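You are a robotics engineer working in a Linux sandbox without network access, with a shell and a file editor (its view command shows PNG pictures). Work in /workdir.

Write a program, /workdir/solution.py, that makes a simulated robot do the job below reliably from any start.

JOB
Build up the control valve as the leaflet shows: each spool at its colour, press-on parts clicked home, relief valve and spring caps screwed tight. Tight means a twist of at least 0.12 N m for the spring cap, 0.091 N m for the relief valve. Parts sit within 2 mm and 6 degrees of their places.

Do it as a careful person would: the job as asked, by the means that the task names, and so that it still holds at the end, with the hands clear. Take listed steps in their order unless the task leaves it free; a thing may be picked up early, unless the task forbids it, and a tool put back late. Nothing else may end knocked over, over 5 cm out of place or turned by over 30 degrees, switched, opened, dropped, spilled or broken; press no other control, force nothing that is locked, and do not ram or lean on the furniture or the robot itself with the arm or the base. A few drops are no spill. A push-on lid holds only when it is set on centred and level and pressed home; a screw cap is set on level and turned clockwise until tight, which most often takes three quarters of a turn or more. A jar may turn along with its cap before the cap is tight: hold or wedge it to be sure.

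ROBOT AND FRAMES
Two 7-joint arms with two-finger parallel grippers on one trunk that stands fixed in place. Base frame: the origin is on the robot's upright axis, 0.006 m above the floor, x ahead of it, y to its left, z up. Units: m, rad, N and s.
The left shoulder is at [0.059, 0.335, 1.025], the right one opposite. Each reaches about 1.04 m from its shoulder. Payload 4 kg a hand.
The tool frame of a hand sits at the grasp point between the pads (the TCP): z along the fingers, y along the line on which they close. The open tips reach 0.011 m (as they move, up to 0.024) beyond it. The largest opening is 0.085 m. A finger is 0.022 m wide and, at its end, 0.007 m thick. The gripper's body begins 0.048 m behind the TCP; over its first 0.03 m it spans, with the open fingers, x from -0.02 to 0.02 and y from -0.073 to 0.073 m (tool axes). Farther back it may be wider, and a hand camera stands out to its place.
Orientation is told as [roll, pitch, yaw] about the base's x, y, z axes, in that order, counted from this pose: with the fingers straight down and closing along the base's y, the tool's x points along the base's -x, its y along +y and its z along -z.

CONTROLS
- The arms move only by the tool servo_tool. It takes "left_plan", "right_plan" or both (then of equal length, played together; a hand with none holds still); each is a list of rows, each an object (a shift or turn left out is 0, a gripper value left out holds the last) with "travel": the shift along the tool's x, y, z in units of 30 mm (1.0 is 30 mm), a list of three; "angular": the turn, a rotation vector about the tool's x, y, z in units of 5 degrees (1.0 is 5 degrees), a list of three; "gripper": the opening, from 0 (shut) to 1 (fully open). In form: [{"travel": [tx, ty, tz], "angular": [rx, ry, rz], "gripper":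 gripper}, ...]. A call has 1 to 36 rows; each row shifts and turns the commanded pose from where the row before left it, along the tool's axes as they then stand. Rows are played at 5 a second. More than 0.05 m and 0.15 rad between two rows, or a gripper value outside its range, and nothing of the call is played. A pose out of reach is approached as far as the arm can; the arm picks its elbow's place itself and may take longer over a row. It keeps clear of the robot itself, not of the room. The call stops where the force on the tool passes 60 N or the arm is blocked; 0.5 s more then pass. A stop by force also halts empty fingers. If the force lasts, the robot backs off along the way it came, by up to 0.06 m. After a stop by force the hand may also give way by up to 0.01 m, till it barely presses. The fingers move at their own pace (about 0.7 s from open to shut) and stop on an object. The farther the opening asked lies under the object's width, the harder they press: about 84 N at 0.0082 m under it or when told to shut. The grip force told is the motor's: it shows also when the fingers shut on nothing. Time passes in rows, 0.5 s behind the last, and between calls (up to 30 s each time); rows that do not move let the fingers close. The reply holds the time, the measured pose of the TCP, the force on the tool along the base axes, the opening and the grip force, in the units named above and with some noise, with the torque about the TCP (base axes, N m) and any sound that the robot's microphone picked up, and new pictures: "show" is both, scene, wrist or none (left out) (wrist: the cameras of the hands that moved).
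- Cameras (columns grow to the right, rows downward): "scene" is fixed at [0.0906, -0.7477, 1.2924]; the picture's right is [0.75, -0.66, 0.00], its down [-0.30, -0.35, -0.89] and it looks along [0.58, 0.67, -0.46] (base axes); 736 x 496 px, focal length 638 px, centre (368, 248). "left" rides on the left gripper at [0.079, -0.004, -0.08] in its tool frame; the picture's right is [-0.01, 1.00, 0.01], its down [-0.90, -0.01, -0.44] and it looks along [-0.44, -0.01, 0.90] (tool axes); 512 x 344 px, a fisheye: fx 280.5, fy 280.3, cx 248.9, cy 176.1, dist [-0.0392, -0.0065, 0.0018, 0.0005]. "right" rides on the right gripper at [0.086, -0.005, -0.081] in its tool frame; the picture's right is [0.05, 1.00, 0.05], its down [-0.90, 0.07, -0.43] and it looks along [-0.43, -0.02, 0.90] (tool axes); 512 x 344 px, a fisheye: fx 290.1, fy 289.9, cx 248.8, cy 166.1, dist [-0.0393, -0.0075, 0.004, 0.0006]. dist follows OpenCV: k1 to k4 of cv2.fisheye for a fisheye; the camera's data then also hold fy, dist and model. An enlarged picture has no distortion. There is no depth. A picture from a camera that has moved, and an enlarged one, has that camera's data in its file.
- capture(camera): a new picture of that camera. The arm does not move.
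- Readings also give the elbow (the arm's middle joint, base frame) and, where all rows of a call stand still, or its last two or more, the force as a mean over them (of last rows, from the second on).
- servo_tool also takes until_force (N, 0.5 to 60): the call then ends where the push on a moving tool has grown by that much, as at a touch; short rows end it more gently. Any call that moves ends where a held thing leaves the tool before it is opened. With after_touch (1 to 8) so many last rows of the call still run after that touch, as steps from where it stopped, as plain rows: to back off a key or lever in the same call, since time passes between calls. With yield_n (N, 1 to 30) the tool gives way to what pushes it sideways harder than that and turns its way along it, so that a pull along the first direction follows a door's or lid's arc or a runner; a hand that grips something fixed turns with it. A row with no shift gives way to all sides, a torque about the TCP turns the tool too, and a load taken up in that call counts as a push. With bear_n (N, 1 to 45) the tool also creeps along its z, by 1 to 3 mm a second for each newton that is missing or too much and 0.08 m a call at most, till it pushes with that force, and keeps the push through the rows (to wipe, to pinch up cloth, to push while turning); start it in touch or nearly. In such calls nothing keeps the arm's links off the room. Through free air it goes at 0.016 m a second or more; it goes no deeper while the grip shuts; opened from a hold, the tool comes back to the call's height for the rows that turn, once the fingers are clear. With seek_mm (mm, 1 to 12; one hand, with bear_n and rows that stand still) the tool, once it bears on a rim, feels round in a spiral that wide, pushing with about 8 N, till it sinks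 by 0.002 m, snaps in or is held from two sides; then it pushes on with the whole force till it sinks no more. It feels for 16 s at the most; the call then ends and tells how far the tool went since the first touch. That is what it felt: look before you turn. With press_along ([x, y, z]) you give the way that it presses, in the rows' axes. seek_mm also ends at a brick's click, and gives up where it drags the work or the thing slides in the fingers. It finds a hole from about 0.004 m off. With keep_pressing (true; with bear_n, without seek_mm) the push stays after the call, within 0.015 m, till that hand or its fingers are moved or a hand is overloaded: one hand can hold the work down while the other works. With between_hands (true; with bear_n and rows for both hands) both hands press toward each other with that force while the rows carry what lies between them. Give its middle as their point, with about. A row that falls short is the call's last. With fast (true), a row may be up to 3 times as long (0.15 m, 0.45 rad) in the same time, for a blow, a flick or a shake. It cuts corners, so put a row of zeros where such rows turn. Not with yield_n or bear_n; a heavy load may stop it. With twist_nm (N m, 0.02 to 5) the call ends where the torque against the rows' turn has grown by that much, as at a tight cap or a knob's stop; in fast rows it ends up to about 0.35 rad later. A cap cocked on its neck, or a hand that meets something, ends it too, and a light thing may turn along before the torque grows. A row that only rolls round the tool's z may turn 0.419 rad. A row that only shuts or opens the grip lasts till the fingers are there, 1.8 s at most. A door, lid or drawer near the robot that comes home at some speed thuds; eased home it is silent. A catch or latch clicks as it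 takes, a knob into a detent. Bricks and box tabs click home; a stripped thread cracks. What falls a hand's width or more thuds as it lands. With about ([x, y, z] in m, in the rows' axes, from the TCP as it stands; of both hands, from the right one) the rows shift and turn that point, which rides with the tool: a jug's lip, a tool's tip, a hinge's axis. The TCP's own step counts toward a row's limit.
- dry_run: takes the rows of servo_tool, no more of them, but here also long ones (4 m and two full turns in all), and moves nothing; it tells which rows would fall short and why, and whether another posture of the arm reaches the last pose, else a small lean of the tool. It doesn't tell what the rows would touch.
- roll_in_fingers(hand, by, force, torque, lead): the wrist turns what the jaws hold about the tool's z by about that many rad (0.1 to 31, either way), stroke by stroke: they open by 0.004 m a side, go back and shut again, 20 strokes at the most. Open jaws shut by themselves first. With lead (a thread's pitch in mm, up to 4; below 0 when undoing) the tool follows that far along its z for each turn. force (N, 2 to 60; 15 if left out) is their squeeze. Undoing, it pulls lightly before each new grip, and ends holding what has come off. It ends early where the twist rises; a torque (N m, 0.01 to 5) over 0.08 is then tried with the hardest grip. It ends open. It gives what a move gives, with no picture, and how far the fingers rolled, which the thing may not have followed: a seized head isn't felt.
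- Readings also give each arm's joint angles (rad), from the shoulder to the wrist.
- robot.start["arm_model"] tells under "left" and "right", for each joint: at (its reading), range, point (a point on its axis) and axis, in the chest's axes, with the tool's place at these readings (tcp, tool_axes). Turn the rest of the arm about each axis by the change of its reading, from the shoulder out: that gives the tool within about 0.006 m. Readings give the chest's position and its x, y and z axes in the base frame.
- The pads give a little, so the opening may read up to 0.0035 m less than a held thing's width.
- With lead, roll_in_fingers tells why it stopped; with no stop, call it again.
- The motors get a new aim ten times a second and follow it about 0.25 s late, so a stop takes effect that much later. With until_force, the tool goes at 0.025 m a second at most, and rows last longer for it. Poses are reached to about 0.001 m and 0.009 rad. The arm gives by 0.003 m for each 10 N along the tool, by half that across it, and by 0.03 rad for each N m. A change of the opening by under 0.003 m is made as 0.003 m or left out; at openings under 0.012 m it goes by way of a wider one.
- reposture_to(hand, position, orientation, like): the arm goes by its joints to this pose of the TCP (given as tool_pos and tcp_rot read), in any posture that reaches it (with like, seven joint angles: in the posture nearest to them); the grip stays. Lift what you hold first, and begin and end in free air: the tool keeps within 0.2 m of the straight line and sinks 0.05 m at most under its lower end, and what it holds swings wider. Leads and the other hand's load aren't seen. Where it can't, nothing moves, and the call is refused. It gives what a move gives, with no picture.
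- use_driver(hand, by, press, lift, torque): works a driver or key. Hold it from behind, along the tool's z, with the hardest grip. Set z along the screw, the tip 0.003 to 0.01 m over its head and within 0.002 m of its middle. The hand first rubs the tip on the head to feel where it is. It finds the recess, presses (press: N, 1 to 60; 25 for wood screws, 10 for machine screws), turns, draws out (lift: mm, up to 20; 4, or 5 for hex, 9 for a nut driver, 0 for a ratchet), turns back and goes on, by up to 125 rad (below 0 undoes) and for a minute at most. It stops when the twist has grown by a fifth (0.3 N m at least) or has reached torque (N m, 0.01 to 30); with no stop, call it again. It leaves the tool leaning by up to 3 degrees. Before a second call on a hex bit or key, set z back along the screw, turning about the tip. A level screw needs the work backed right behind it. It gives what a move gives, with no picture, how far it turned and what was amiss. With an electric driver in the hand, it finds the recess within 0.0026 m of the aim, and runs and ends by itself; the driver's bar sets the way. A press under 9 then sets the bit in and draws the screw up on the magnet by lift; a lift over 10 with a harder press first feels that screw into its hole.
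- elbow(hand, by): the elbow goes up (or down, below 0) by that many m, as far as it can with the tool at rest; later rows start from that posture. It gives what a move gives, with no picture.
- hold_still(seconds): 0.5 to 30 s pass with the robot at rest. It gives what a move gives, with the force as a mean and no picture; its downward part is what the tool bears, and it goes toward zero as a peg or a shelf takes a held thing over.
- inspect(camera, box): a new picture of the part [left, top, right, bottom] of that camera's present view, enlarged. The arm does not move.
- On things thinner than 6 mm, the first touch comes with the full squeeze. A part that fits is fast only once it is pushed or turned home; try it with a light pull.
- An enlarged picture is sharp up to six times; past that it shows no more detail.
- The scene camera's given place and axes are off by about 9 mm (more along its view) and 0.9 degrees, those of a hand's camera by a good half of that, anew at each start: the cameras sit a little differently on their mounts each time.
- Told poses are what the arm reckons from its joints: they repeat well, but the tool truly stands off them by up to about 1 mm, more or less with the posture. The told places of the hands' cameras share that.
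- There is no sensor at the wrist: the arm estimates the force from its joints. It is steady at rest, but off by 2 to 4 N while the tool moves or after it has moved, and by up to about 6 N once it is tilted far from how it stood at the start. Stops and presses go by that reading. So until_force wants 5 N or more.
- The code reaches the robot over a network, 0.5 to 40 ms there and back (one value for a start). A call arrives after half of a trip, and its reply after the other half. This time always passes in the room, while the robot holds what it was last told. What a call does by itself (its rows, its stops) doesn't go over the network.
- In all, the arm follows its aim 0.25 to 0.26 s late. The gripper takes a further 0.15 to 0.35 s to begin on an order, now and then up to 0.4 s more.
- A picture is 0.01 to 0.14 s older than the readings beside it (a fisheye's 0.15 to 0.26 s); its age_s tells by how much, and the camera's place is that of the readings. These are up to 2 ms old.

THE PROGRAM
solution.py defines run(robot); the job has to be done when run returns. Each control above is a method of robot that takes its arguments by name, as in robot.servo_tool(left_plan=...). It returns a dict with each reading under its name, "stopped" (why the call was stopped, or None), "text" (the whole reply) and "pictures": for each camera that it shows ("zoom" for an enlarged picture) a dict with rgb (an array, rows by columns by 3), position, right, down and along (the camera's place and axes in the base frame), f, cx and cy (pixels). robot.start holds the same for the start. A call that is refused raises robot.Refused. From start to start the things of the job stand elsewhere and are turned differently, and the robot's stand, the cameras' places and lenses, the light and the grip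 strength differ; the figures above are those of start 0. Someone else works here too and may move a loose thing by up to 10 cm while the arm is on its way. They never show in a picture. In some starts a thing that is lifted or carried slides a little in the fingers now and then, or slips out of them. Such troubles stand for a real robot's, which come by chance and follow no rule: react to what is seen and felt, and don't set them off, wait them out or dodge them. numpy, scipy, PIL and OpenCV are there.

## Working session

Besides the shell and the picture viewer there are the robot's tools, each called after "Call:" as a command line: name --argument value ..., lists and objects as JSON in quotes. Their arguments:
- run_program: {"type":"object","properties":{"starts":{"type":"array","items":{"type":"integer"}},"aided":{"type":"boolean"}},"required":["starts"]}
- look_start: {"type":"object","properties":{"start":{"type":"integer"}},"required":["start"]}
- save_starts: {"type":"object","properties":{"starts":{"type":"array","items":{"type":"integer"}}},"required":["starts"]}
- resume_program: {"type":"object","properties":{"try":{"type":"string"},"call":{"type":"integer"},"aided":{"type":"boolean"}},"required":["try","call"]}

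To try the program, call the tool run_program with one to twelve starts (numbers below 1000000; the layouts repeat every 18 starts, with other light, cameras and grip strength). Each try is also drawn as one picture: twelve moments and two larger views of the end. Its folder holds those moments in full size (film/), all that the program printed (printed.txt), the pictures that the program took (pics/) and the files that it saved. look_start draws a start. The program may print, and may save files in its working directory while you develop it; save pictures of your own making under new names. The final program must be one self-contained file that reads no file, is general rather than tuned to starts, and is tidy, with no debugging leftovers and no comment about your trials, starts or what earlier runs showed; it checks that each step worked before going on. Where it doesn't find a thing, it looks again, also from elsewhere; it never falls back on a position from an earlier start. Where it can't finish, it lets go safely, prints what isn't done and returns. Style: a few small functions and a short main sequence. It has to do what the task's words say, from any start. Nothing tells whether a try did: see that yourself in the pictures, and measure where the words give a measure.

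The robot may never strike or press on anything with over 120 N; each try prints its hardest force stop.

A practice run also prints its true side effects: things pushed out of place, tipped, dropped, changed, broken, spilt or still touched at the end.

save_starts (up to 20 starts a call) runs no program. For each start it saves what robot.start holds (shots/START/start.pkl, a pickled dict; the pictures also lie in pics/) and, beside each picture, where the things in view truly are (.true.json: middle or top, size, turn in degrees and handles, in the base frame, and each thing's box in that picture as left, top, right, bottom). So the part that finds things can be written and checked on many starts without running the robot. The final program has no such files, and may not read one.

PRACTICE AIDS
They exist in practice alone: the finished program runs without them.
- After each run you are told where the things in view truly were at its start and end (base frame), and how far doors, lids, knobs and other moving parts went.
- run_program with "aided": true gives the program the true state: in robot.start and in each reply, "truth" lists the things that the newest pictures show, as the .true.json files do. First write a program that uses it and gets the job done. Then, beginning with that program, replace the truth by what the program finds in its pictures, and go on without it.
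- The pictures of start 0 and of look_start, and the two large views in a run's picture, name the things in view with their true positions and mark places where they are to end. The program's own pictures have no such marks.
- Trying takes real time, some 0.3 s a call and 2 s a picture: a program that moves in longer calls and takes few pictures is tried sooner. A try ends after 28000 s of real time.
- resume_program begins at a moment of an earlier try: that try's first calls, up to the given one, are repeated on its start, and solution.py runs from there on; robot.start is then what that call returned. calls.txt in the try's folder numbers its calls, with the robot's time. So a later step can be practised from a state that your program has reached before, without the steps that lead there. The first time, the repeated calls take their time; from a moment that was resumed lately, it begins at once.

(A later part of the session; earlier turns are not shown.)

```bash
cd /workdir && wc -l src/*.py && cat dev/build.sh && python3 dev/sum2.py runs/032_* | cut -c1-260 | head -150
```

```text
   52 src/a_head.py
   64 src/a_zdbg.py
  120 src/b_view.py
  246 src/c_hand.py
  123 src/d_valve.py
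  163 src/e_parts.py
  149 src/f_bench.py
  175 src/g_plan.py
   46 src/h_seat.py
   61 src/i_look.py
  296 src/j_work.py
 1495 total
#!/bin/bash
# build.sh [extra file] : debug build
cd /workdir; cat src/*.py $1 > solution.py; python3 -m py_compile solution.py
## 032_start59 T19.1(0.45/1) T18.7(0.50/7) T18.8(0.44/5) 
  !!#485 spring cap the right arm was stopped on its way: SEEK(cap#491) cap#494:d17.6 T18.7(0.39/5) V16  END 1332s
## 032_start62 HEARD#101: thud  
  !!#102 relief valve it slipped out of the fingers: SEEK(valv#149) T17.6(0.53/1) 
  !!#234 seal the fingers did not close on it: seal#286:d-3.9 spoo#321:d2.9 T17.9(0.38/2) T17.7(0.53/2) T17.7(0.40/4) cap#602:f-0.8c V16  END 1329s
## 032_start71 T21.5(0.37/2) HEARD#375: pop r reta#375:f0.5 T21.4(0.53/2) T21.5(0.45/2) T21.5(0.61/2) V16  END 1298s
## 032_start72 
  !!#65 port plug TEST let go: 
  !!#112 port plug the fingers did not close on it: 
  !!#140 port plug the fingers did not close on it: 
  !!#168 port plug the fingers did not close on it: 
  !!#196 port plug the fingers did not close on it: 
  !!#224 port plug the fingers did not close on it: 
  !!#259 port plug it slipped out of the fingers: V19[(1, '0.0!'), (2, '-27.5!'), (3, '-110.2!'), (4, '-97.6!')]  END 669s
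## 032_start75 
  !!#65 port plug TEST let go: 
  !!#112 port plug the fingers did not close on it: SEEK(plug#161) 
  !!#182 relief valve TEST let go: SEEK(valv#216) T22.1(0.47/1) 
  !!#350 blue spool TEST let go: SEEK(spoo#399) reta#488:f1.0c T22.2(0.46/1) T22.2(0.97/3) T22.2(0.47/2) V19[(15, '0.4!'), (17, '-0.4!'), (18, '-0.4!')]  END 1681s
## 032_start81 T17.1(0.58/3) 
  !!#237 red spool TEST let go: HEARD#287: pop r SEEK(spoo#287) 
  !!#339 spring TEST let go: 
  !!#390 spring it is no longer where it was: 
  !!#413 spring it is no longer where it was: 
  !!#436 spring it is no longer where it was: 
  !!#459 spring it is no longer where it was: 
  !!#482 spring it is no longer where it was: 
  !!#505 spring it is no longer where it was: V16[(12, '0.2!'), (13, '-141.2!'), (14, '-141.2!'), (15, '-141.2!')]  END 1139s
## 032_start85 
  !!#103 relief valve TEST let go: SEEK(valv#137) T19.6(0.44/2) 
  !!#207 seal the fingers did not close on it: SEEK(spoo#312) 
  !!#379 retainer TEST let go: T19.6(0.94/2) T19.6(0.44/2) T19.6(0.51/1) V16  END 1406s
## 032_start86 
  !!#81 port plug the fingers did not close on it: 
  !!#132 relief valve it slipped out of the fingers: T19.4(0.46/2) 
  !!#294 red spool TEST let go: HEARD#336: thud  
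  !!#337 red spool it slipped out of the fingers: SEEK(spoo#371) 
  !!#453 retainer TEST let go: HEARD#533: pop r reta#533:f-0.1 T19.4(0.74/2) T19.4(0.45/1) SEEK(cap#669) cap#670:d3.2 T19.4(0.77/2) V16  END 1582s
## 032_start87 T19.6(0.52/3) 
  !!#161 tamper cap TEST let go: 
  !!#225 seal it slipped out of the fingers: 
  !!#226 seal the right arm was stopped on its way: seal#295:d-3.8 HEARD#312: thud, 
  !!#312 red spool TEST let go: SEEK(spoo#360) T19.6(1.00/2) 
  !!#562 spring cap it is no longer where it was:  END 1282s
## 032_start88 
  !!#66 port plug TEST let go: 
  !!#125 port plug the right arm was stopped on its way: 
  !!#138 port plug the right arm was stopped on its way: 
  !!#143 port plug the right arm was stopped on its way: 
  !!#148 port plug the right arm was stopped on its way: 
  !!#153 port plug the right arm was stopped on its way: 
  !!#182 port plug the right arm was stopped on its way: V16[(1, '0.1!'), (2, '-28.2!'), (3, '-113.9!'), (4, '-100.5!')]  END 409s
```

```bash
cd /workdir && cat src/j_work.py
```

```text
# ---------------------------------------------------------------- the work

THREAD, THREAD_DOUBT = 19.5, 4.5    # rad from where a thread starts to its stop
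TWIST_DOUBT = 0.25                  # N m by which a reading of the twist may be off


class Fitter:
    """Works through the leaflet with one hand at a time."""

    def __init__(self, hands):
        body, colours = measure_valve(hands)
        self.hands, self.bench = hands, Bench(body)
        self.seats, self.done = leaflet(colours), []
        self.hand = None        # the hand that is over the bench
        self.origin = None      # the grasp at which its load was taken
        self.seated = False     # whether the next seat's part already rests in it
        self.surveys = 0
        self.colours = colours  #DBG

    def park(self):
        if self.hand:
            self.travel(self.hand, self.hand.pose(*self.hand.parking))
            self.hand = None

    def travel(self, hand, goal, width=None):
        """Goes there over everything in the way, once the other hand has made room."""
        if hand is not self.hand:
            self.park()
            self.hand = hand
        points = [hand_points(round(opening, 3)) for opening in (hand.width, hand.width if width is None else width)]
        across, down = clear_way(hand, goal, np.vstack(points + (hand.load.solids() if hand.load else [])), self.bench.ground())
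        hand.follow(across, width, settle=False)
        hand.follow(down)

    def survey(self):
        """Maps the bench, each time from somewhere else."""
        shift, views = 0.04 * heading(2.4 * self.surveys) * bool(self.surveys), []
        for hand in self.hands:
            for x, y in ((0.52, 0.12), (0.8, 0.12), (0.8, 0.38), (0.52, 0.38)):
                DBG['note'] = ('survey', self.surveys)  #DBG
                views.append(overlook(hand, x + shift[0], y * hand.sign + shift[1]))
            hand.go(*hand.parking)
        self.surveys += 1
        self.bench.chart(views, self.seats[self.seated:])
        dump_bench(self)  #DBG

    def look_at(self, grasp):
        """Measures the part anew from close by."""
        bench, hand, part = self.bench, grasp.hand, grasp.part
        self.travel(hand, vantage(bench, grasp), grasp.opening)
        DBG['note'] = ('look', part.kind.name, part.middle, part.axis, bench.mm, bench.table)  #DBG
        views = [hand.picture(part.along(part.kind.grip[0]), 0.04 + part.kind.length * part.mm / 2)]
        spot = np.r_[part.middle[:2], bench.table]
        if bench.rise(part) > 0.04:
            seen = racked(views, spot, bench.mm, bench.fixed)
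        else:
            seen = identify(views, spot, bench.mm, bench.fixed, [part.kind])
            fitted, edges = fit_edges(views, part, bench.fixed)
            seen = fitted if not seen and edges > 0.31 else seen
        if not seen or (seen.kind, seen.colour) != (part.kind, part.colour):
            raise Trouble("it is no longer where it was")
        log('seen', (seen.middle - part.middle) * 1000, seen.axis, truth_near(seen.middle))  #DBG
        part.middle, part.axis = seen.middle, seen.axis

    def pick(self, grasp):
        hand, part, above, (place, _) = grasp.hand, grasp.part, grasp.pose(0.035), grasp.pose()
        if np.linalg.norm((hand.place - place)[:2]) < 0.006 and np.linalg.norm(hand.angles - above[1]) < 0.1:
            hand.follow(between(hand.aim, above, 0.025), grasp.opening)
        else:
            self.travel(hand, above, grasp.opening)
        if hand.lower(place) and hand.lower(place) and hand.place[2] > place[2] + 0.003:
            raise Trouble("the fingers came down on something")
        middle = (part.middle - hand.place) @ hand.axes * [1, 0, 1]
        hand.grip(grasp.hold.width - part.kind.squeeze)
        say(hand, f'gripped {grasp.hold.width:.4f} off {(middle - grasp.hold.middle) * 1000}')  #DBG
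        if not hand.grips(grasp.hold.width):
            hand.grip(grasp.opening)
            raise Trouble("the fingers did not close on it")
        hand.load, self.origin = replace(part, middle=middle, axis=grasp.hold.axis), grasp
        self.bench.loose.remove(part)
        check_load(hand, 'gripped')  #DBG

    def set_down(self, grasp, part, rise):
        """Lowers the load into the place of `part`, feeling for the way in; tells whether it got there."""
        hand = grasp.hand
        grasp = replace(grasp, part=part, hold=replace(grasp.hold, middle=hand.load.middle))
        self.travel(hand, grasp.pose(rise))
        check_load(hand, 'carried')  #DBG
        hand.go(hand.aim[0] + (part.along(0) - hand.held().along(0)) * [1, 1, 0])
        log('foot off', (part.along(0) - hand.held().along(0)) * 1000)  #DBG
        z = grasp.pose()[0][2]
        touched = hand.lower(np.r_[hand.aim[0][:2], z - 0.009])
        for force in (8, 15):
            if hand.place[2] > z + 0.0035:
                hand.seek(force)
                touched = hand.lower(np.r_[hand.aim[0][:2], z - 0.009])
        log(f'set down {(hand.place[2] - z) * 1000:.1f}', touched)  #DBG
        return -0.006 < hand.place[2] - z < 0.0035

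    def release(self, grasp):
        grasp.hand.load = None
        grasp.hand.grip(grasp.opening)

    def relay(self, grasp):
        """Leaves the load at a rest on the bench, or back where it was taken."""
        if not self.set_down(grasp, grasp.part, self.bench.rise(grasp.part)) and grasp is not self.origin:
            raise Trouble("something is in the way on the bench")
        self.release(grasp)
        self.bench.loose.append(grasp.part)

    def make_room(self):
        """Moves the parts that the spools would wall in to where there is room."""
        bench = self.bench
        later = margins(Ground(bench.scenery.heights, [solid for seat in self.seats for solid in seat.part(bench.body, seat.home).solids()]))
        for part in [part for part in bench.loose if part.kind in (SPRING, RETAINER, CAP)]:
            if not grasps(self.hands, part, later, bench.table, 0.02):
                _, take, leave = cheapest([takes(bench, self.hands, part)], rests(bench, self.hands, part))
                log('make room', part, bool(take))  #DBG
                if take:
                    self.look_at(take)
                    self.pick(take)
                    self.relay(leave)

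    def bring(self, seat):
        """Moves a part for this seat into it, or a stage nearer."""
        bench = self.bench
        parts = list(filter(seat.suits, bench.loose))
        if not parts:
            raise Trouble("it does not show on the bench")
        take, _ = next_move(bench, self.hands, parts, seat)
        self.look_at(take)
        take, leave = next_move(bench, self.hands, [take.part], seat)
        self.pick(take)
        if leave.part.middle[2] < bench.table + 0.05:
            return self.relay(leave)
        if not self.set_down(leave, seat.part(self.hand.body, seat.rest), seat.rise(bench)):
            raise Trouble("it does not go in")
        if seat.twist and self.clicks() < 0:
            raise Trouble("it has knocked a part under it loose")
        self.release(leave)
        self.note_fitted(seat)

    def stand_over(self, seat, height, width, lift):
        """Brings an upright hand's fingertips `lift` above that height on the body; returns the place and the free yaws."""
        ground = self.bench.scenery.widened(0.008)
        for hand in sorted(self.hands, key=lambda hand: hand is not self.hand):
            place = hand.body.at(seat.where + height * UP) + tip_length(width) * UP
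            yaws = free_yaws(hand, place + 0.02 * UP, width, ground)
            if len(yaws) > 16:
                yaw = yaws[-1] if width else np.clip(hand.aim[1][0], yaws[0], yaws[-1])
                self.travel(hand, (place + lift * UP, tilted(yaw)), width)
                return place, yaws
        raise Trouble("no hand can stand upright over it")

    def clicks(self):
        return sum(hand.clicks for hand in self.hands)

    def feel(self, seat, clicks=0):
        """Touches the top and presses with rising force till so many clicks are heard; tells how far it stands proud."""
        place, _ = self.stand_over(seat, seat.top, 0, 0.015)
        hand, above = self.hand, self.hand.aim
        hand.lower(place - 0.006 * UP)
        for force in (15, 25, 35, 45):
            if self.clicks() < clicks and hand.place[2] > place[2] - 0.003:
                hand.press(force)
        proud = hand.place[2] - place[2]
        hand.go(*above, settle=False)
        log(f'felt {proud * 1000:.1f} clicked', self.clicks() == clicks)  #DBG
        return proud

    def bears(self, twist, shut):
        """Whether the part, gripped anew and turned by small steps, bears this twist."""
        hand = self.hand
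        place, (yaw, _, _) = hand.aim
        hand.grip(shut)
        for step in np.cumsum(np.linspace(0.02, 0.06, 8)):
            hand.turn([(place, tilted(yaw - step))])
            log(f'wring {step:.2f} went {yaw - hand.angles[0]:.3f} twist {hand.twist - DBG["idle"]:.2f} idle {DBG["idle"]:.2f}')  #DBG
            if hand.twist > twist:
                return True
        return False

    def screw(self, seat):
        """Turns the part clockwise till it is tight. Strokes are whole sixths of a turn, to suit a hexagon."""
        width = 2 * seat.kind.radius * self.bench.mm
        wide, shut, sink = width + 0.007, width - seat.kind.squeeze, (seat.rest - seat.home) * self.bench.mm * UP
        start, yaws = self.stand_over(seat, seat.rest + seat.kind.grip[1] - 7, width + 0.012, 0.014)
        hand, first, idle = self.hand, yaws[-1], []
        span = (first - yaws[0] - 0.3) // (TURN / 6) * TURN / 6

        def pose(angle):
            return start - sink * min((seat.turned + angle) / THREAD, 1), tilted(first - angle)

        if hand.lower(pose(0)[0]):
            raise Trouble("the fingers came down on it")
        for _ in range(int(THREAD / span) + 12):
            idle.append(hand.twist)
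            hand.grip(shut)
            if not hand.grips(width):
                hand.grip(wide)
                raise Trouble("the fingers did not close on it")
            stroke, pace = (span, 0.4) if seat.turned + span < THREAD - THREAD_DOUBT else (min(span, TURN / 3), 0.06)
            hand.turn(between(pose(0), pose(stroke), turn=pace), twist_nm=0.4)
            stopped = hand.reply["stopped"]
            seat.turned += first - hand.angles[0]
            hand.grip(wide)
            idle.append(hand.twist)
            if stopped or seat.turned > THREAD + THREAD_DOUBT:
                DBG['idle'] = np.mean(idle)  #DBG
                tight = self.bears(np.mean(idle) + seat.twist + TWIST_DOUBT, shut)
                hand.grip(wide)
                if tight:
                    log(f'TIGHT after {seat.turned:.1f}')  #DBG
                    return
            hand.turn(between((pose(0)[0], tilted(hand.aim[1][0])), pose(0), turn=0.4))
        raise Trouble("its thread does not take")

    def fasten(self, seat):
        """Screws or presses the part home, and does so again if it stands proud or has not clicked."""
        for leeway in (0.001, 0.0015, 0.002):
            if seat.twist:
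                self.screw(seat)
            proud = self.feel(seat, seat.clicks) if seat.clicks or seat.twist or self.clicks() < 0 else 0
            if abs(proud) < leeway and self.clicks() >= seat.clicks:
                return
            if proud < -0.003:
                self.note_fitted(None)
                raise Trouble("it is not in its seat")
        raise Trouble("it is not home")

    def note_fitted(self, resting):
        """Notes the parts that are done, and the seat, if any, in which a part rests unfastened."""
        body, self.seated = self.bench.body, bool(resting)
        self.bench.fitted = [seat.part(body, seat.home) for seat in self.done]
        self.bench.fitted += [resting.part(body, resting.rest)] if resting else []

    def take_stock(self, seat):
        """Maps the bench, presses home what came loose, and feels whether a missing part has got into its seat."""
        self.withdraw()
        self.survey()
        under = [other for other in self.done if (other.where == seat.where).all()]
        if not self.seated and under and self.clicks() < 0:
            self.feel(under[-1])
        if not self.seated and sum(map(seat.suits, self.bench.loose)) < sum(map(seat.suits, self.seats)):
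            if -0.0008 < self.feel(seat, ()) < (seat.rest - seat.home) * self.bench.mm + 0.004:
                self.note_fitted(seat)
            log('NOTE stock: seated', self.seated)  #DBG

    def fit_next(self):
        """Fits the leaflet's next part; after any mishap the bench is mapped anew and it is tried again."""
        seat = self.seats[0]
        log('=====', seat)  #DBG
        for hand in self.hands:
            hand.clicks = 0
        for attempt in range(6):
            try:
                if attempt or not self.surveys:
                    self.take_stock(seat)
                if seat.kind is SPOOL:
                    self.make_room()
                for _ in range(5):
                    if not self.seated:
                        self.bring(seat)
                if self.seated:
                    self.fasten(seat)
                    self.done.append(self.seats.pop(0))
                    return self.note_fitted(None)
            except Trouble as trouble:
                log('TROUBLE', seat, trouble)  #DBG
                print(f"{seat}: {trouble}")
        raise Trouble(f"the {seat} could not be fitted")

    def withdraw(self):
        """Puts back what is still in the fingers and takes the hand away."""
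        if self.hand and self.hand.load:
            self.relay(self.origin)
        self.park()


def run(robot):
    robot = Spy(robot)  #DBG
    hands = [Hand(robot, side) for side in ("right", "left")]
    fitter = None
    try:
        for hand in hands:
            hand.unfold()
        fitter = Fitter(hands)
        while fitter.seats:
            fitter.fit_next()
        print("The valve is built up.")
    except Trouble as trouble:
        print(f"Stopped: {trouble}. Not done: {', '.join(map(str, fitter.seats)) if fitter else 'all of it'}.")
    if fitter:
        with contextlib.suppress(Trouble):
            fitter.withdraw()
        verify(fitter)  #DBG
```

```bash
cd /workdir && cat src/a_head.py src/a_zdbg.py src/b_view.py src/c_hand.py
```

```text
"""Builds up the control valve in the leaflet's order.

The hand cameras map the bench and are calibrated on the valve body. Each part is then
looked at from close by, picked up, fitted by feel and checked.
Lengths of parts are told in mm for a kit of size 1; the kit's true size is measured.
"""
import contextlib
import functools
import itertools
from dataclasses import dataclass, replace

import cv2
import numpy as np
from scipy import ndimage
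from scipy.optimize import least_squares
from scipy.spatial.transform import Rotation

UP = np.array([0.0, 0.0, 1.0])
DOWN = np.diag([-1.0, 1.0, -1.0])
TURN = 2 * np.pi
CELL = 0.002


class Trouble(Exception):
    """A step did not go as it should."""


def heading(angle):
    return np.array([np.cos(angle), np.sin(angle), 0.0])


CIRCLE = np.array([heading(angle) for angle in np.arange(40) * TURN / 40])


def unit(v):
    return v / np.linalg.norm(v)


def wrap(angle):
    return (angle + np.pi) % TURN - np.pi


def tilted(yaw, tilt=0.0):
    """A hand's angles: its yaw and a level rotation vector, here one about the closing line."""
    return np.array([yaw, -tilt * np.sin(yaw), tilt * np.cos(yaw)])


def attitude(angles):
    """The tool's axes at these angles."""
    return cv2.Rodrigues(np.r_[angles[1:], 0])[0] @ cv2.Rodrigues(angles[0] * UP)[0] @ DOWN


#DBG<
import pickle, time, os, sys
np.set_printoptions(precision=4, suppress=True, linewidth=220)
DBG = {'n': 0, 't': 0, 'calls': 0, 'live': False}
def log(*a):
    if not DBG['live']: return print(*a)
    with open('log.txt', 'a') as f: print(f"#{DBG['calls']} {DBG['t']:.0f}s", *a, file=f)
def say(h, tag):
    r = h.reply
    extra = [l for l in r['text'].split('\n') if not l.startswith(('t:', 'left_', 'right_', 'chest', 'left joints', 'right joints'))]
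    log(f"[{tag}] {h.side[0]} p={h.place} a={h.angles.round(3)} F={h.force} Tz={r[h.side+'_wrist_torque'][2]} w={h.width} gf={r[h.side+'_gripper_force']}", *[e[:330] for e in extra])
class Spy:
    def __init__(s, robot):
        s._r = robot; s.start = robot.start; s.Refused = robot.Refused; DBG['live'] = True; DBG['robot'] = s
    def __getattr__(s, name):
        def call(**kw):
            DBG['calls'] += 1
            r = getattr(s._r, name)(**kw)
            DBG['t'] = r.get('t', DBG['t'])
            if name == 'inspect' and kw['camera'] != 'scene':
                p = dict(r['pictures']['zoom']); p['side'] = kw['camera']; p['truth'] = r.get('truth'); p['rgb'] = None; p.update(DBG.get('extra', {}))
                pickle.dump(p, open(f"c{DBG['calls']:04d}.pkl", 'wb'))
                cv2.imwrite(f"c{DBG['calls']:04d}.png", r['pictures']['zoom']['rgb'][..., ::-1])
            if r.get('truth'): DBG['truth'] = r['truth']
            return r
        return call
def scene_zoom(name, P, half=0.06):
    robot = DBG['robot']
    if 'scene' not in DBG:
        DBG['scene'] = (robot.start.get('pictures') or {}).get('scene') or robot.capture(camera='scene')['pictures']['scene']
    c = DBG['scene']; d = np.array(P) - c['position']; z = d @ c['along']
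    u = c['cx'] + c['f'] * (d @ c['right']) / z; v = c['cy'] + c['f'] * (d @ c['down']) / z; h = c['f'] * half / z
    u = np.clip(u, h * 1.48, 736 - h * 1.48); v = np.clip(v, h, 496 - h)
    r = robot.inspect(camera='scene', box=[max(0, int(u - h * 1.48)), max(0, int(v - h)), min(736, int(u + h * 1.48)), min(496, int(v + h))])
    cv2.imwrite(f"s{DBG['calls']:04d}_{name}.png", r['pictures']['zoom']['rgb'][..., ::-1])
def truth_near(P, name=''):
    T = [t for t in DBG.get('truth', []) if name in t['name']]
    if not T: return None
    t = min(T, key=lambda t: np.linalg.norm(np.array(t['centre']) - P))
    return (t['name'], t['centre'], t['foot_top_z'], t['tilt'], t['yaw'])
def dump_bench(f):
    B = f.bench; b = B.body
    log('BENCH', [sum(p.kind is k for p in B.loose) for k in KINDS], [(p.kind.name, p.axis.round(1)) for p in B.loose if p.axis[2] < 0.9])
    pickle.dump(dict(body=(b.origin, b.yaw, b.mm), top=B.top, blocks=B.blocks, scenery=B.scenery.heights, loose=[(p.kind.name, p.middle, p.axis, p.colour) for p in B.loose],
        cal={h.side: (h.body.origin, h.body.yaw, h.body.mm, h.mount) for h in f.hands}, left=len(f.seats), seated=f.seated), open(f'bench{f.surveys - 1}.pkl', 'wb'))
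def check_load(hand, tag):
    p = hand.held(); DBG['note'] = (tag, p.kind.name, p.middle, p.axis, p.mm)
    v = hand.picture(p.middle, 0.02 + p.kind.length * p.mm / 2)
    q, sc = fit_edges([v], p, Ground(0))
    log(tag, 'in hand', (q.middle - p.middle) @ hand.axes * 1000, round(sc, 2), 'w', hand.width, truth_near(p.middle), p.middle)
def verify(f):
    b = f.bench.body; T = {}
    for w in (*BORES, RELIEF_PORT, *PORTS):
        scene_zoom('v', b.at(w + 20 * UP), 0.025)
        T.update({(t['name'], *t['centre']): t for t in DBG.get('truth', [])})
        if not T: break
    scene_zoom('end', b.origin, 0.1)
    out = []
    for seat in leaflet(f.colours) if T else ():
        p = seat.part(b, seat.home); name = {'seal': 'spool seal', 'spring': 'centring', 'spool': seat.colour}.get(seat.kind.name, seat.kind.name)
        c = [(np.array(t['centre']) - p.middle) * 1000 for t in T.values() if name in t['name']]
        e = min(c, key=np.linalg.norm, default=np.full(3, 999)); out.append(f'{e[2]:.1f}' + ('' if np.hypot(*e[:2]) < 2 else '!'))
    log('VERIFY', *out)
#DBG>
# ---------------------------------------------------------------- pictures

class View:
    """An enlarged picture of a hand camera; `mount` corrects the camera's told place."""

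    def __init__(self, picture, mount, fingers):
        self.rgb = picture["rgb"]
        self.told_place = np.array(picture["position"])
        self.told_axes = np.array([picture["right"], picture["down"], picture["along"]])
        self.lens = np.array([[picture["f"], 0, picture["cx"] - 0.5],
                              [0, picture["f"], picture["cy"] - 0.5], [0, 0, 1]])
        self.slopes = {}
        self.correct(mount)
        self.free = ~self.cover(fingers)

    def correct(self, mount):
        self.place = self.told_place + mount[:3] @ self.told_axes
        self.matrix = self.lens @ Rotation.from_rotvec(mount[3:]).as_matrix() @ self.told_axes
        return self

    def pixels(self, points):
        seen = (points - self.place) @ self.matrix.T
        return seen[..., :2] / np.maximum(seen[..., 2:], 1e-3)

    def on_level(self, pixel, z):
        ray = np.linalg.solve(self.matrix, [pixel[0], pixel[1], 1.0])
        return self.place + ray * (z - self.place[2]) / ray[2]

    def cover(self, solids):
        """The pixels that convex solids, each given by its corners, fill."""
        return filled(self.rgb.shape[:2], [self.pixels(solid) for solid in solids])

    def within(self, mask, points):
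        u, v = np.moveaxis(np.int64(np.floor(self.pixels(points) + 1.5)), -1, 0)
        return np.pad(mask, 1)[np.clip(v, 0, mask.shape[0] + 1), np.clip(u, 0, mask.shape[1] + 1)]

    def shows(self, points):
        return self.within(self.free, points)

    def colours(self, points):
        at = self.pixels(points).astype(np.float32)
        flat = at.reshape(-1, at.shape[-2], 2)
        found = cv2.remap(self.rgb.astype(np.float32), flat, None, cv2.INTER_LINEAR, borderMode=cv2.BORDER_REPLICATE)
        return found.reshape(at.shape[:-1] + (3,))

    def scale(self, point):
        """Pixels to the metre at that point."""
        return self.lens[0, 0] / ((point - self.place) @ self.matrix[2])

    def tints(self):
        """Masks of the bare wood and of the ways in which things stand out from it."""
        red, green, blue = cv2.split(np.log(cv2.GaussianBlur(np.float32(self.rgb), (0, 0), 1) + 8))
        hue, saturation, value = hsv(self.rgb)
        brown = self.free & (hue > 4) & (hue < 66) & (saturation > 0.2) & (saturation < 0.88) & (abs(value - 120) < 95)
        redder, yellower, lighter = (shade - np.median(shade[brown] if brown.any() else shade)
                                     for shade in (red - green, green - blue, green))
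        wood = (np.hypot(redder, yellower) < 0.16) & (lighter < 0.5)
        grey = ~wood & (redder + yellower < -0.2) & (redder > -0.45)
        glow = redder + lighter / 4
        return {"wood": wood, "green": redder < -0.42, "orange": ~wood & (glow > 0.26), "grey": grey,
                "amber": ~wood & (glow < 0.34) & ((redder + yellower > -0.2) | (value > 250)),
                "pale": grey & (lighter > 0), "dark": grey & (lighter < 0.1), "light": lighter > 0.35}

    def detail(self, points):
        """The contrast of fine lines at each point."""
        sigma = max(0.7, 0.00025 * self.scale(points[0]))
        smooth = cv2.GaussianBlur(np.log(np.float32(self.rgb).mean(-1) + 30), (0, 0), sigma)
        bend = cv2.Laplacian(smooth, -1, scale=sigma ** 2)
        return abs(cv2.remap(bend, np.float32(self.pixels(points))[None], None, cv2.INTER_LINEAR)[0])

    def edges(self, points, runs, blur):
        """How clearly, from 0 to 1, an edge passes each point in the direction given."""
        if not points.size:
            return np.zeros(points.shape[:-1])
        sigma = 2 ** round(np.log2(max(1.0, blur * self.scale(points[0, 0]))))
        if sigma not in self.slopes:
            smooth = cv2.GaussianBlur(np.log(np.float32(self.rgb) + 30), (0, 0), sigma)
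            self.slopes[sigma] = [cv2.Sobel(smooth, -1, dx, 1 - dx, scale=sigma / 8) for dx in (1, 0)]
        at = self.pixels(points)
        run = self.pixels(points + 1e-4 * runs) - at
        run /= np.linalg.norm(run, axis=-1, keepdims=True) + 1e-9
        du, dv = (cv2.remap(slope, np.float32(at), None, cv2.INTER_LINEAR) for slope in self.slopes[sigma])
        across = np.linalg.norm(du * run[..., 1:] - dv * run[..., :1], axis=-1)
        along = np.linalg.norm(du * run[..., :1] + dv * run[..., 1:], axis=-1)
        return across / (across + 2 * along + 0.1)


def filled(shape, outlines):
    """A mask with the convex hull of each outline, given as (column, row) pairs, filled in."""
    mask = np.zeros(shape, np.uint8)
    for outline in outlines:
        cv2.fillConvexPoly(mask, cv2.convexHull(np.int32(np.clip(outline, -1e4, 1e4) * 16)), 1, shift=4)
    return mask > 0


def hsv(rgb):
    """Hue in degrees, saturation 0 to 1 and value 0 to 255."""
    flat = cv2.cvtColor(np.float32(rgb).reshape(-1, 1, 3), cv2.COLOR_RGB2HSV)
    return np.moveaxis(flat.reshape(np.shape(rgb)), -1, 0)


def paints(rgb):
    """Masks of the three colours that tell the spools apart."""
    hue, saturation, value = hsv(rgb)
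    vivid = (saturation > 0.4) & (value > 60)
    return {"red": vivid & ((hue > 315) | (hue < 28)), "yellow": vivid & (hue > 28) & (hue < 75),
            "blue": vivid & (hue > 183) & (hue < 255)}


def blobs(mask, least, most):
    """Middle and mask of each patch whose area lies between the bounds."""
    count, labels, stats, middles = cv2.connectedComponentsWithStats(np.uint8(mask))
    return [(middles[i], labels == i) for i in range(1, count) if least < stats[i, 4] < most]


def level_grid(xs, ys, z):
    return np.stack(np.broadcast_arrays(xs[:, None], ys[None, :], z), -1)


# ---------------------------------------------------------------- arms

UPPER_ARM, FOREARM, WRIST_TO_TCP = 0.4208, 0.3143, 0.3096
REACH = 0.731
ELBOW_UP = [-0.73, 0.15, 0, 1.6, 0, 1.4, 2.27]
OPEN = 0.085
PAD = 0.011     # half a finger's width
GIVE = 0.0006   # how far the aim runs ahead of the tool for each newton that it presses
SPREAD = 0.25   # how far the tool would slide outward meanwhile, as a share of that
WRIST_BOXES = np.array([[(-20, 20), (-30, 30), (-99, -48)], [(-37, 37), (-22, 22), (-360, -99)],
                        [(-22, 22), (-38, 38), (-360, -99)], [(-51, -33), (-17, 17), (-118, -81)],
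                        [(62, 106), (-19, 21), (-112, -67)], [(35, 66), (-13, 13), (-128, -95)],
                        [(35, 76), (-44, 44), (-168, -137)]]) / 1000


def tip_length(width):
    """How far the fingertips stand beyond the TCP at this opening."""
    return np.sqrt(0.0572 ** 2 - (width / 2 - 0.0052) ** 2) - 0.0329


def finger_boxes(width):
    """Both fingers as boxes: x, y and z ranges in the tool's axes."""
    pad, tip = 500 * width, 1000 * tip_length(width)
    one = np.array([[(-11, 11), (pad, pad + 7.5), (tip - 38, tip)],
                    [(-8, 8), (pad + 7, pad + 14), (tip - 45, tip - 7)],
                    [(-20, 20), (pad + 1, pad + 14), (-48, tip - 38)],
                    [(-14, 14), (pad + 14, pad + 33), (-60, tip - 33)],
                    [(-14, 14), (pad + 30, 52 + pad / 2), (-60, -30)],
                    [(-14, 14), (30, 66 + pad / 6), (-85, -52)]]) / 1000
    return np.vstack([one, one * [[1], [-1], [1]]])


def corners(box):
    return np.array(list(itertools.product(*box)))


@functools.cache
def hand_points(width):
    """Points on those faces of the hand that can face the bench."""
    clouds = []
    for box in np.vstack([finger_boxes(width), WRIST_BOXES]):
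        cloud = corners([np.linspace(a, b, int(abs(b - a) / 0.013) + 2) for a, b in box])
        clouds.append(cloud[np.isin(cloud[:, 0], box[0]) | (cloud[:, 2] == box[2, 1])])
    return np.vstack(clouds)


def between(start, end, step=0.04, turn=0.14):
    """Poses at even steps after the first pose, up to the second."""
    shift, swing = end[0] - start[0], end[1] - start[1]
    count = int(max(np.linalg.norm(shift) / step, (abs(swing[0]) + np.hypot(*swing[1:])) / turn)) + 1
    return [(start[0] + shift * i / count, start[1] + swing * i / count) for i in range(1, count + 1)]


class Hand:
    """One arm. A pose is a place of the TCP and the angles that `attitude` takes."""

    def __init__(self, robot, side):
        self.robot, self.side = robot, side
        self.sign = 1 if side == "left" else -1
        self.shoulder = np.array([0.06, 0.33 * self.sign, robot.start["chest position"][2]])
        self.parking = self.shoulder + [0.3, 0.27 * self.sign, 0.03], tilted(1.6 * self.sign)
        self.mount = np.zeros(6)
        self.body = None    # the valve body, as this arm reckons it
        self.load = None    # the part in the fingers, in the tool's axes
        self.clicks = 0     # how often in this step it has heard a part snap home, less how often one pop loose
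        self.read(robot.start)
        self.aim = self.place, self.angles
        self.fisheye = robot.capture(camera=side)["pictures"][side]
        self.camera_place = (self.fisheye["position"] - self.place) @ self.axes
        self.camera_axes = np.array([self.fisheye[way] for way in ("right", "down", "along")]) @ self.axes

    def call(self, control, **arguments):
        try:
            reply = control(**arguments)
        except self.robot.Refused as refusal:
            raise Trouble(f"the robot refused: {refusal}") from refusal
        heard = str(reply.get("heard"))
        self.clicks += heard.count("snap") - heard.count("pop")
        if reply.get('heard'): log('[HEARD] heard:', heard, self.side, list(arguments))  #DBG
        return reply

    def read(self, reply):
        self.reply = reply  #DBG
        self.stopped = bool(reply["stopped"])
        self.place = np.array(reply[self.side + "_tool_pos"])
        turned = Rotation.from_euler("xyz", reply[self.side + "_tcp_rot"])
        self.axes = turned.as_matrix() @ DOWN
        self.force = np.array(reply[self.side + "_force"])
        self.twist = reply[self.side + "_wrist_torque"][2]
        self.width = reply[self.side + "_gripper_width"]
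        self.pinching = reply[self.side + "_gripper_force"] > 0.5
        swing = np.cross(self.axes[:, 2], UP) / np.sinc(np.arccos(min(-self.axes[2, 2], 1)) / np.pi)
        yaw = (Rotation.from_rotvec(-swing) * turned).as_rotvec()[2]
        spin = -self.sign * reply[self.side + "_joint angles"][6]
        self.angles = np.array([self.unwound(self.place, yaw, spin), *swing[:2]])

    def easy_yaw(self, place):
        """The yaw at which the last joint stands in the middle of its range."""
        out = place - self.shoulder
        return np.arctan2(out[1], out[0]) + np.pi

    def unwound(self, place, yaw, spin):
        """The yaw, counted so that moving between two yaws never crosses the last joint's stop."""
        near = self.easy_yaw(place) + spin
        return near + wrap(yaw - near)

    def posture(self, place, axes):
        """Stretch of the arm, bend of the wrist and angle of the last joint, with the elbow up."""
        out = place - WRIST_TO_TCP * axes[:, 2] - self.shoulder
        stretch = np.linalg.norm(out)
        droop = np.arccos(np.clip((stretch ** 2 + FOREARM ** 2 - UPPER_ARM ** 2) / (2 * stretch * FOREARM), -1, 1))
        rise = np.arcsin(out[2] / stretch) - droop
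        forearm = (np.cos(rise) * unit(out * [1, 1, 0]) + np.sin(rise) * UP) @ axes
        outward = forearm[:2] @ (out @ axes)[:2] > 0
        return stretch, np.arccos(forearm[2]) * (1 if outward else -1), np.arctan2(forearm[1], forearm[0])

    def strain(self, place, axes):
        """How awkward a pose is for the arm; infinite if it is beyond it."""
        stretch, bend, spin = self.posture(place, axes)
        if not (0.27 < stretch < REACH and 0.2 < bend < 1.95 and abs(spin) < 2.7):
            return np.inf
        return 0.7 * (stretch / REACH) ** 16 + 0.03 / bend ** 2 + 0.4 * (spin / 2.7) ** 4

    def within_reach(self, place, angles):
        """The pose, drawn level toward the shoulder as far as the arm's length asks, and righted as far as the wrist does."""
        axes = attitude(angles)
        out = place - WRIST_TO_TCP * axes[:, 2] - self.shoulder
        level = out * [1, 1, 0]
        drawn = place - unit(level) * max(np.linalg.norm(level) - np.sqrt(REACH ** 2 - out[2] ** 2) + 1e-4, 0)
        if 0.15 < self.posture(drawn, axes)[1] < 1.98 or np.hypot(*angles[1:]) < 0.1:
            return drawn, angles
        return self.within_reach(place, angles * [1, 0.98, 0.98])

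    def pose(self, place, angles):
        spin = self.posture(place, attitude(angles))[2]
        return self.within_reach(place, np.array([self.unwound(place, angles[0], spin), *angles[1:]]))

    def held(self):
        """The load in the base's axes."""
        return replace(self.load, middle=self.place + self.axes @ self.load.middle, axis=self.axes @ self.load.axis)

    def unfold(self):
        """Goes to the parking place with the elbow up."""
        place, angles = self.parking
        self.read(self.call(self.robot.reposture_to, hand=self.side, position=list(place),
                            orientation=[0, 0, angles[0]], like=ELBOW_UP))
        self.aim = self.place, self.angles

    def rows(self, poses):
        """Rows that lead from the arm's aim through these poses."""
        rows = []
        for (place, angles), (goal, goal_angles) in itertools.pairwise([self.aim, *poses]):
            axes = attitude(angles)
            turn = Rotation.from_matrix(axes.T @ attitude(goal_angles)).as_rotvec(degrees=True)
            rows.append({"travel": list((goal - place) @ axes / 0.03), "angular": list(turn.round(6) / 5)})
        return rows

    def play(self, rows, **options):
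        """Plays the rows up to any stop, and makes sure that the load is still there."""
        for first in range(0, len(rows), 36):
            self.read(self.call(self.robot.servo_tool, **{self.side + "_plan": rows[first:first + 36]}, **options))
            if self.stopped:
                self.aim = self.place, self.angles
                break
        if self.load and not self.pinching:
            say(self, 'SLIP')  #DBG
            load, self.load = self.load, None
            self.grip(max(self.width - 0.003, 0.002))
            self.load = load if self.pinching and self.width > 0.003 else None
            raise Trouble("it came loose in the fingers" if self.load else "it slipped out of the fingers")

    def follow(self, poses, width=None, settle=True):
        """Moves through free air. Rows count from the arm's aim, which is kept track of here."""
        place, angles = poses[-1]
        for _ in range(3):
            rows = self.rows(poses + poses[-1:] * (3 * settle))
            if width is not None:
                rows.insert(len(poses), {"gripper": min(width / OPEN, 1.0)})
            self.play(rows)
            miss = np.linalg.norm(self.place - place) + 0.1 * np.linalg.norm(self.angles - angles)
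            trust = 0.2 if miss < 0.0032 else 1.0
            self.aim = place + trust * (self.place - place), angles + trust * (self.angles - angles)
            if self.stopped or miss > 0.0032: say(self, f'follow miss {miss*1000:.1f}')  #DBG
            if self.stopped or miss > 0.04 or np.linalg.norm(self.force) > 15:
                break
            if miss < (0.0032 if settle else 0.01):
                return
            poses = between(self.aim, (place, angles))
        if self.stopped or miss > 0.005:
            raise Trouble(f"the {self.side} arm was stopped on its way")

    def go(self, place, angles=None, **options):
        self.follow(between(self.aim, self.pose(place, self.aim[1] if angles is None else angles)), **options)

    def lower(self, place):
        """Goes down to that place or until it touches; tells whether it touched."""
        angles = self.aim[1]
        self.play(self.rows(between(self.aim, (place, angles), 0.005)), until_force=7)
        self.aim = np.r_[place[:2], self.place[2]] if self.stopped else place, angles
        say(self, f'lower {place[2]:.4f}')  #DBG
        return self.stopped

    def press(self, force):
        """Pushes straight down. The aim leans toward the shoulder, since the arm spreads as it gives."""
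        angles, along = self.aim[1], unit(SPREAD * unit((self.shoulder - self.place) * [1, 1, 0]) - UP)
        self.play([{}] * 8, bear_n=force, press_along=list(along @ attitude(angles)))
        if not self.stopped:
            self.aim = self.place + along * GIVE * max(self.force[2], 0), angles
        say(self, f'press {force}')  #DBG

    def seek(self, force):
        """Feels round for a way down."""
        self.play([{}] * 8, bear_n=force, press_along=list(-UP @ attitude(self.aim[1])), seek_mm=4)
        self.aim = self.place - UP * GIVE * max(self.force[2], 0), self.angles
        say(self, f'seek {force}')  #DBG

    def turn(self, poses, **options):
        """Rolls the upright hand through poses that lie on one upright line."""
        rows = self.rows([(poses[0][0], tilted(self.aim[1][0])), *poses])
        self.aim = poses[-1]
        self.play(rows, **options)
        if options: say(self, 'turn')  #DBG

    def grip(self, width):
        self.play([{"gripper": float(np.clip(width / OPEN, 0, 1))}])

    def grips(self, width):
        """Whether the fingers press on something of this width."""
        return self.pinching and width - 0.007 < self.width < width + 0.0032

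    def picture(self, point, radius):
        """An enlarged picture of what lies within `radius` of the point."""
        lens = self.fisheye
        seen = self.camera_axes @ ((point - self.place) @ self.axes - self.camera_place) - self.mount[:3]
        ends = (seen[:2] + [[-radius, 0], [radius, 0]]) / max(seen[2], 0.03)
        matrix = np.array([[lens["f"], 0, lens["cx"]], [0, lens["fy"], lens["cy"]], [0, 0, 1]])
        (left, v0), (right, v1) = cv2.fisheye.distortPoints(ends[None], matrix, np.array(lens["dist"], float))[0]
        height, width = lens["rgb"].shape[:2]
        row = np.clip((v0 + v1) / 2, 8, height - 8)
        box = [np.clip(left, 0, width - 20), row - 8, np.clip(right, 20, width), row + 8]
        DBG['extra'] = dict(side=self.side, mount=self.mount, place=self.place, axes=self.axes, width=self.width, point=point, note=DBG.pop('note', None))  #DBG
        reply = self.call(self.robot.inspect, camera=self.side, box=[int(round(edge)) for edge in box])
        fingers = [self.place + corners(box) @ self.axes.T for box in finger_boxes(max(self.width - 0.002, 0))]
        return View(reply["pictures"]["zoom"], self.mount, fingers)
```

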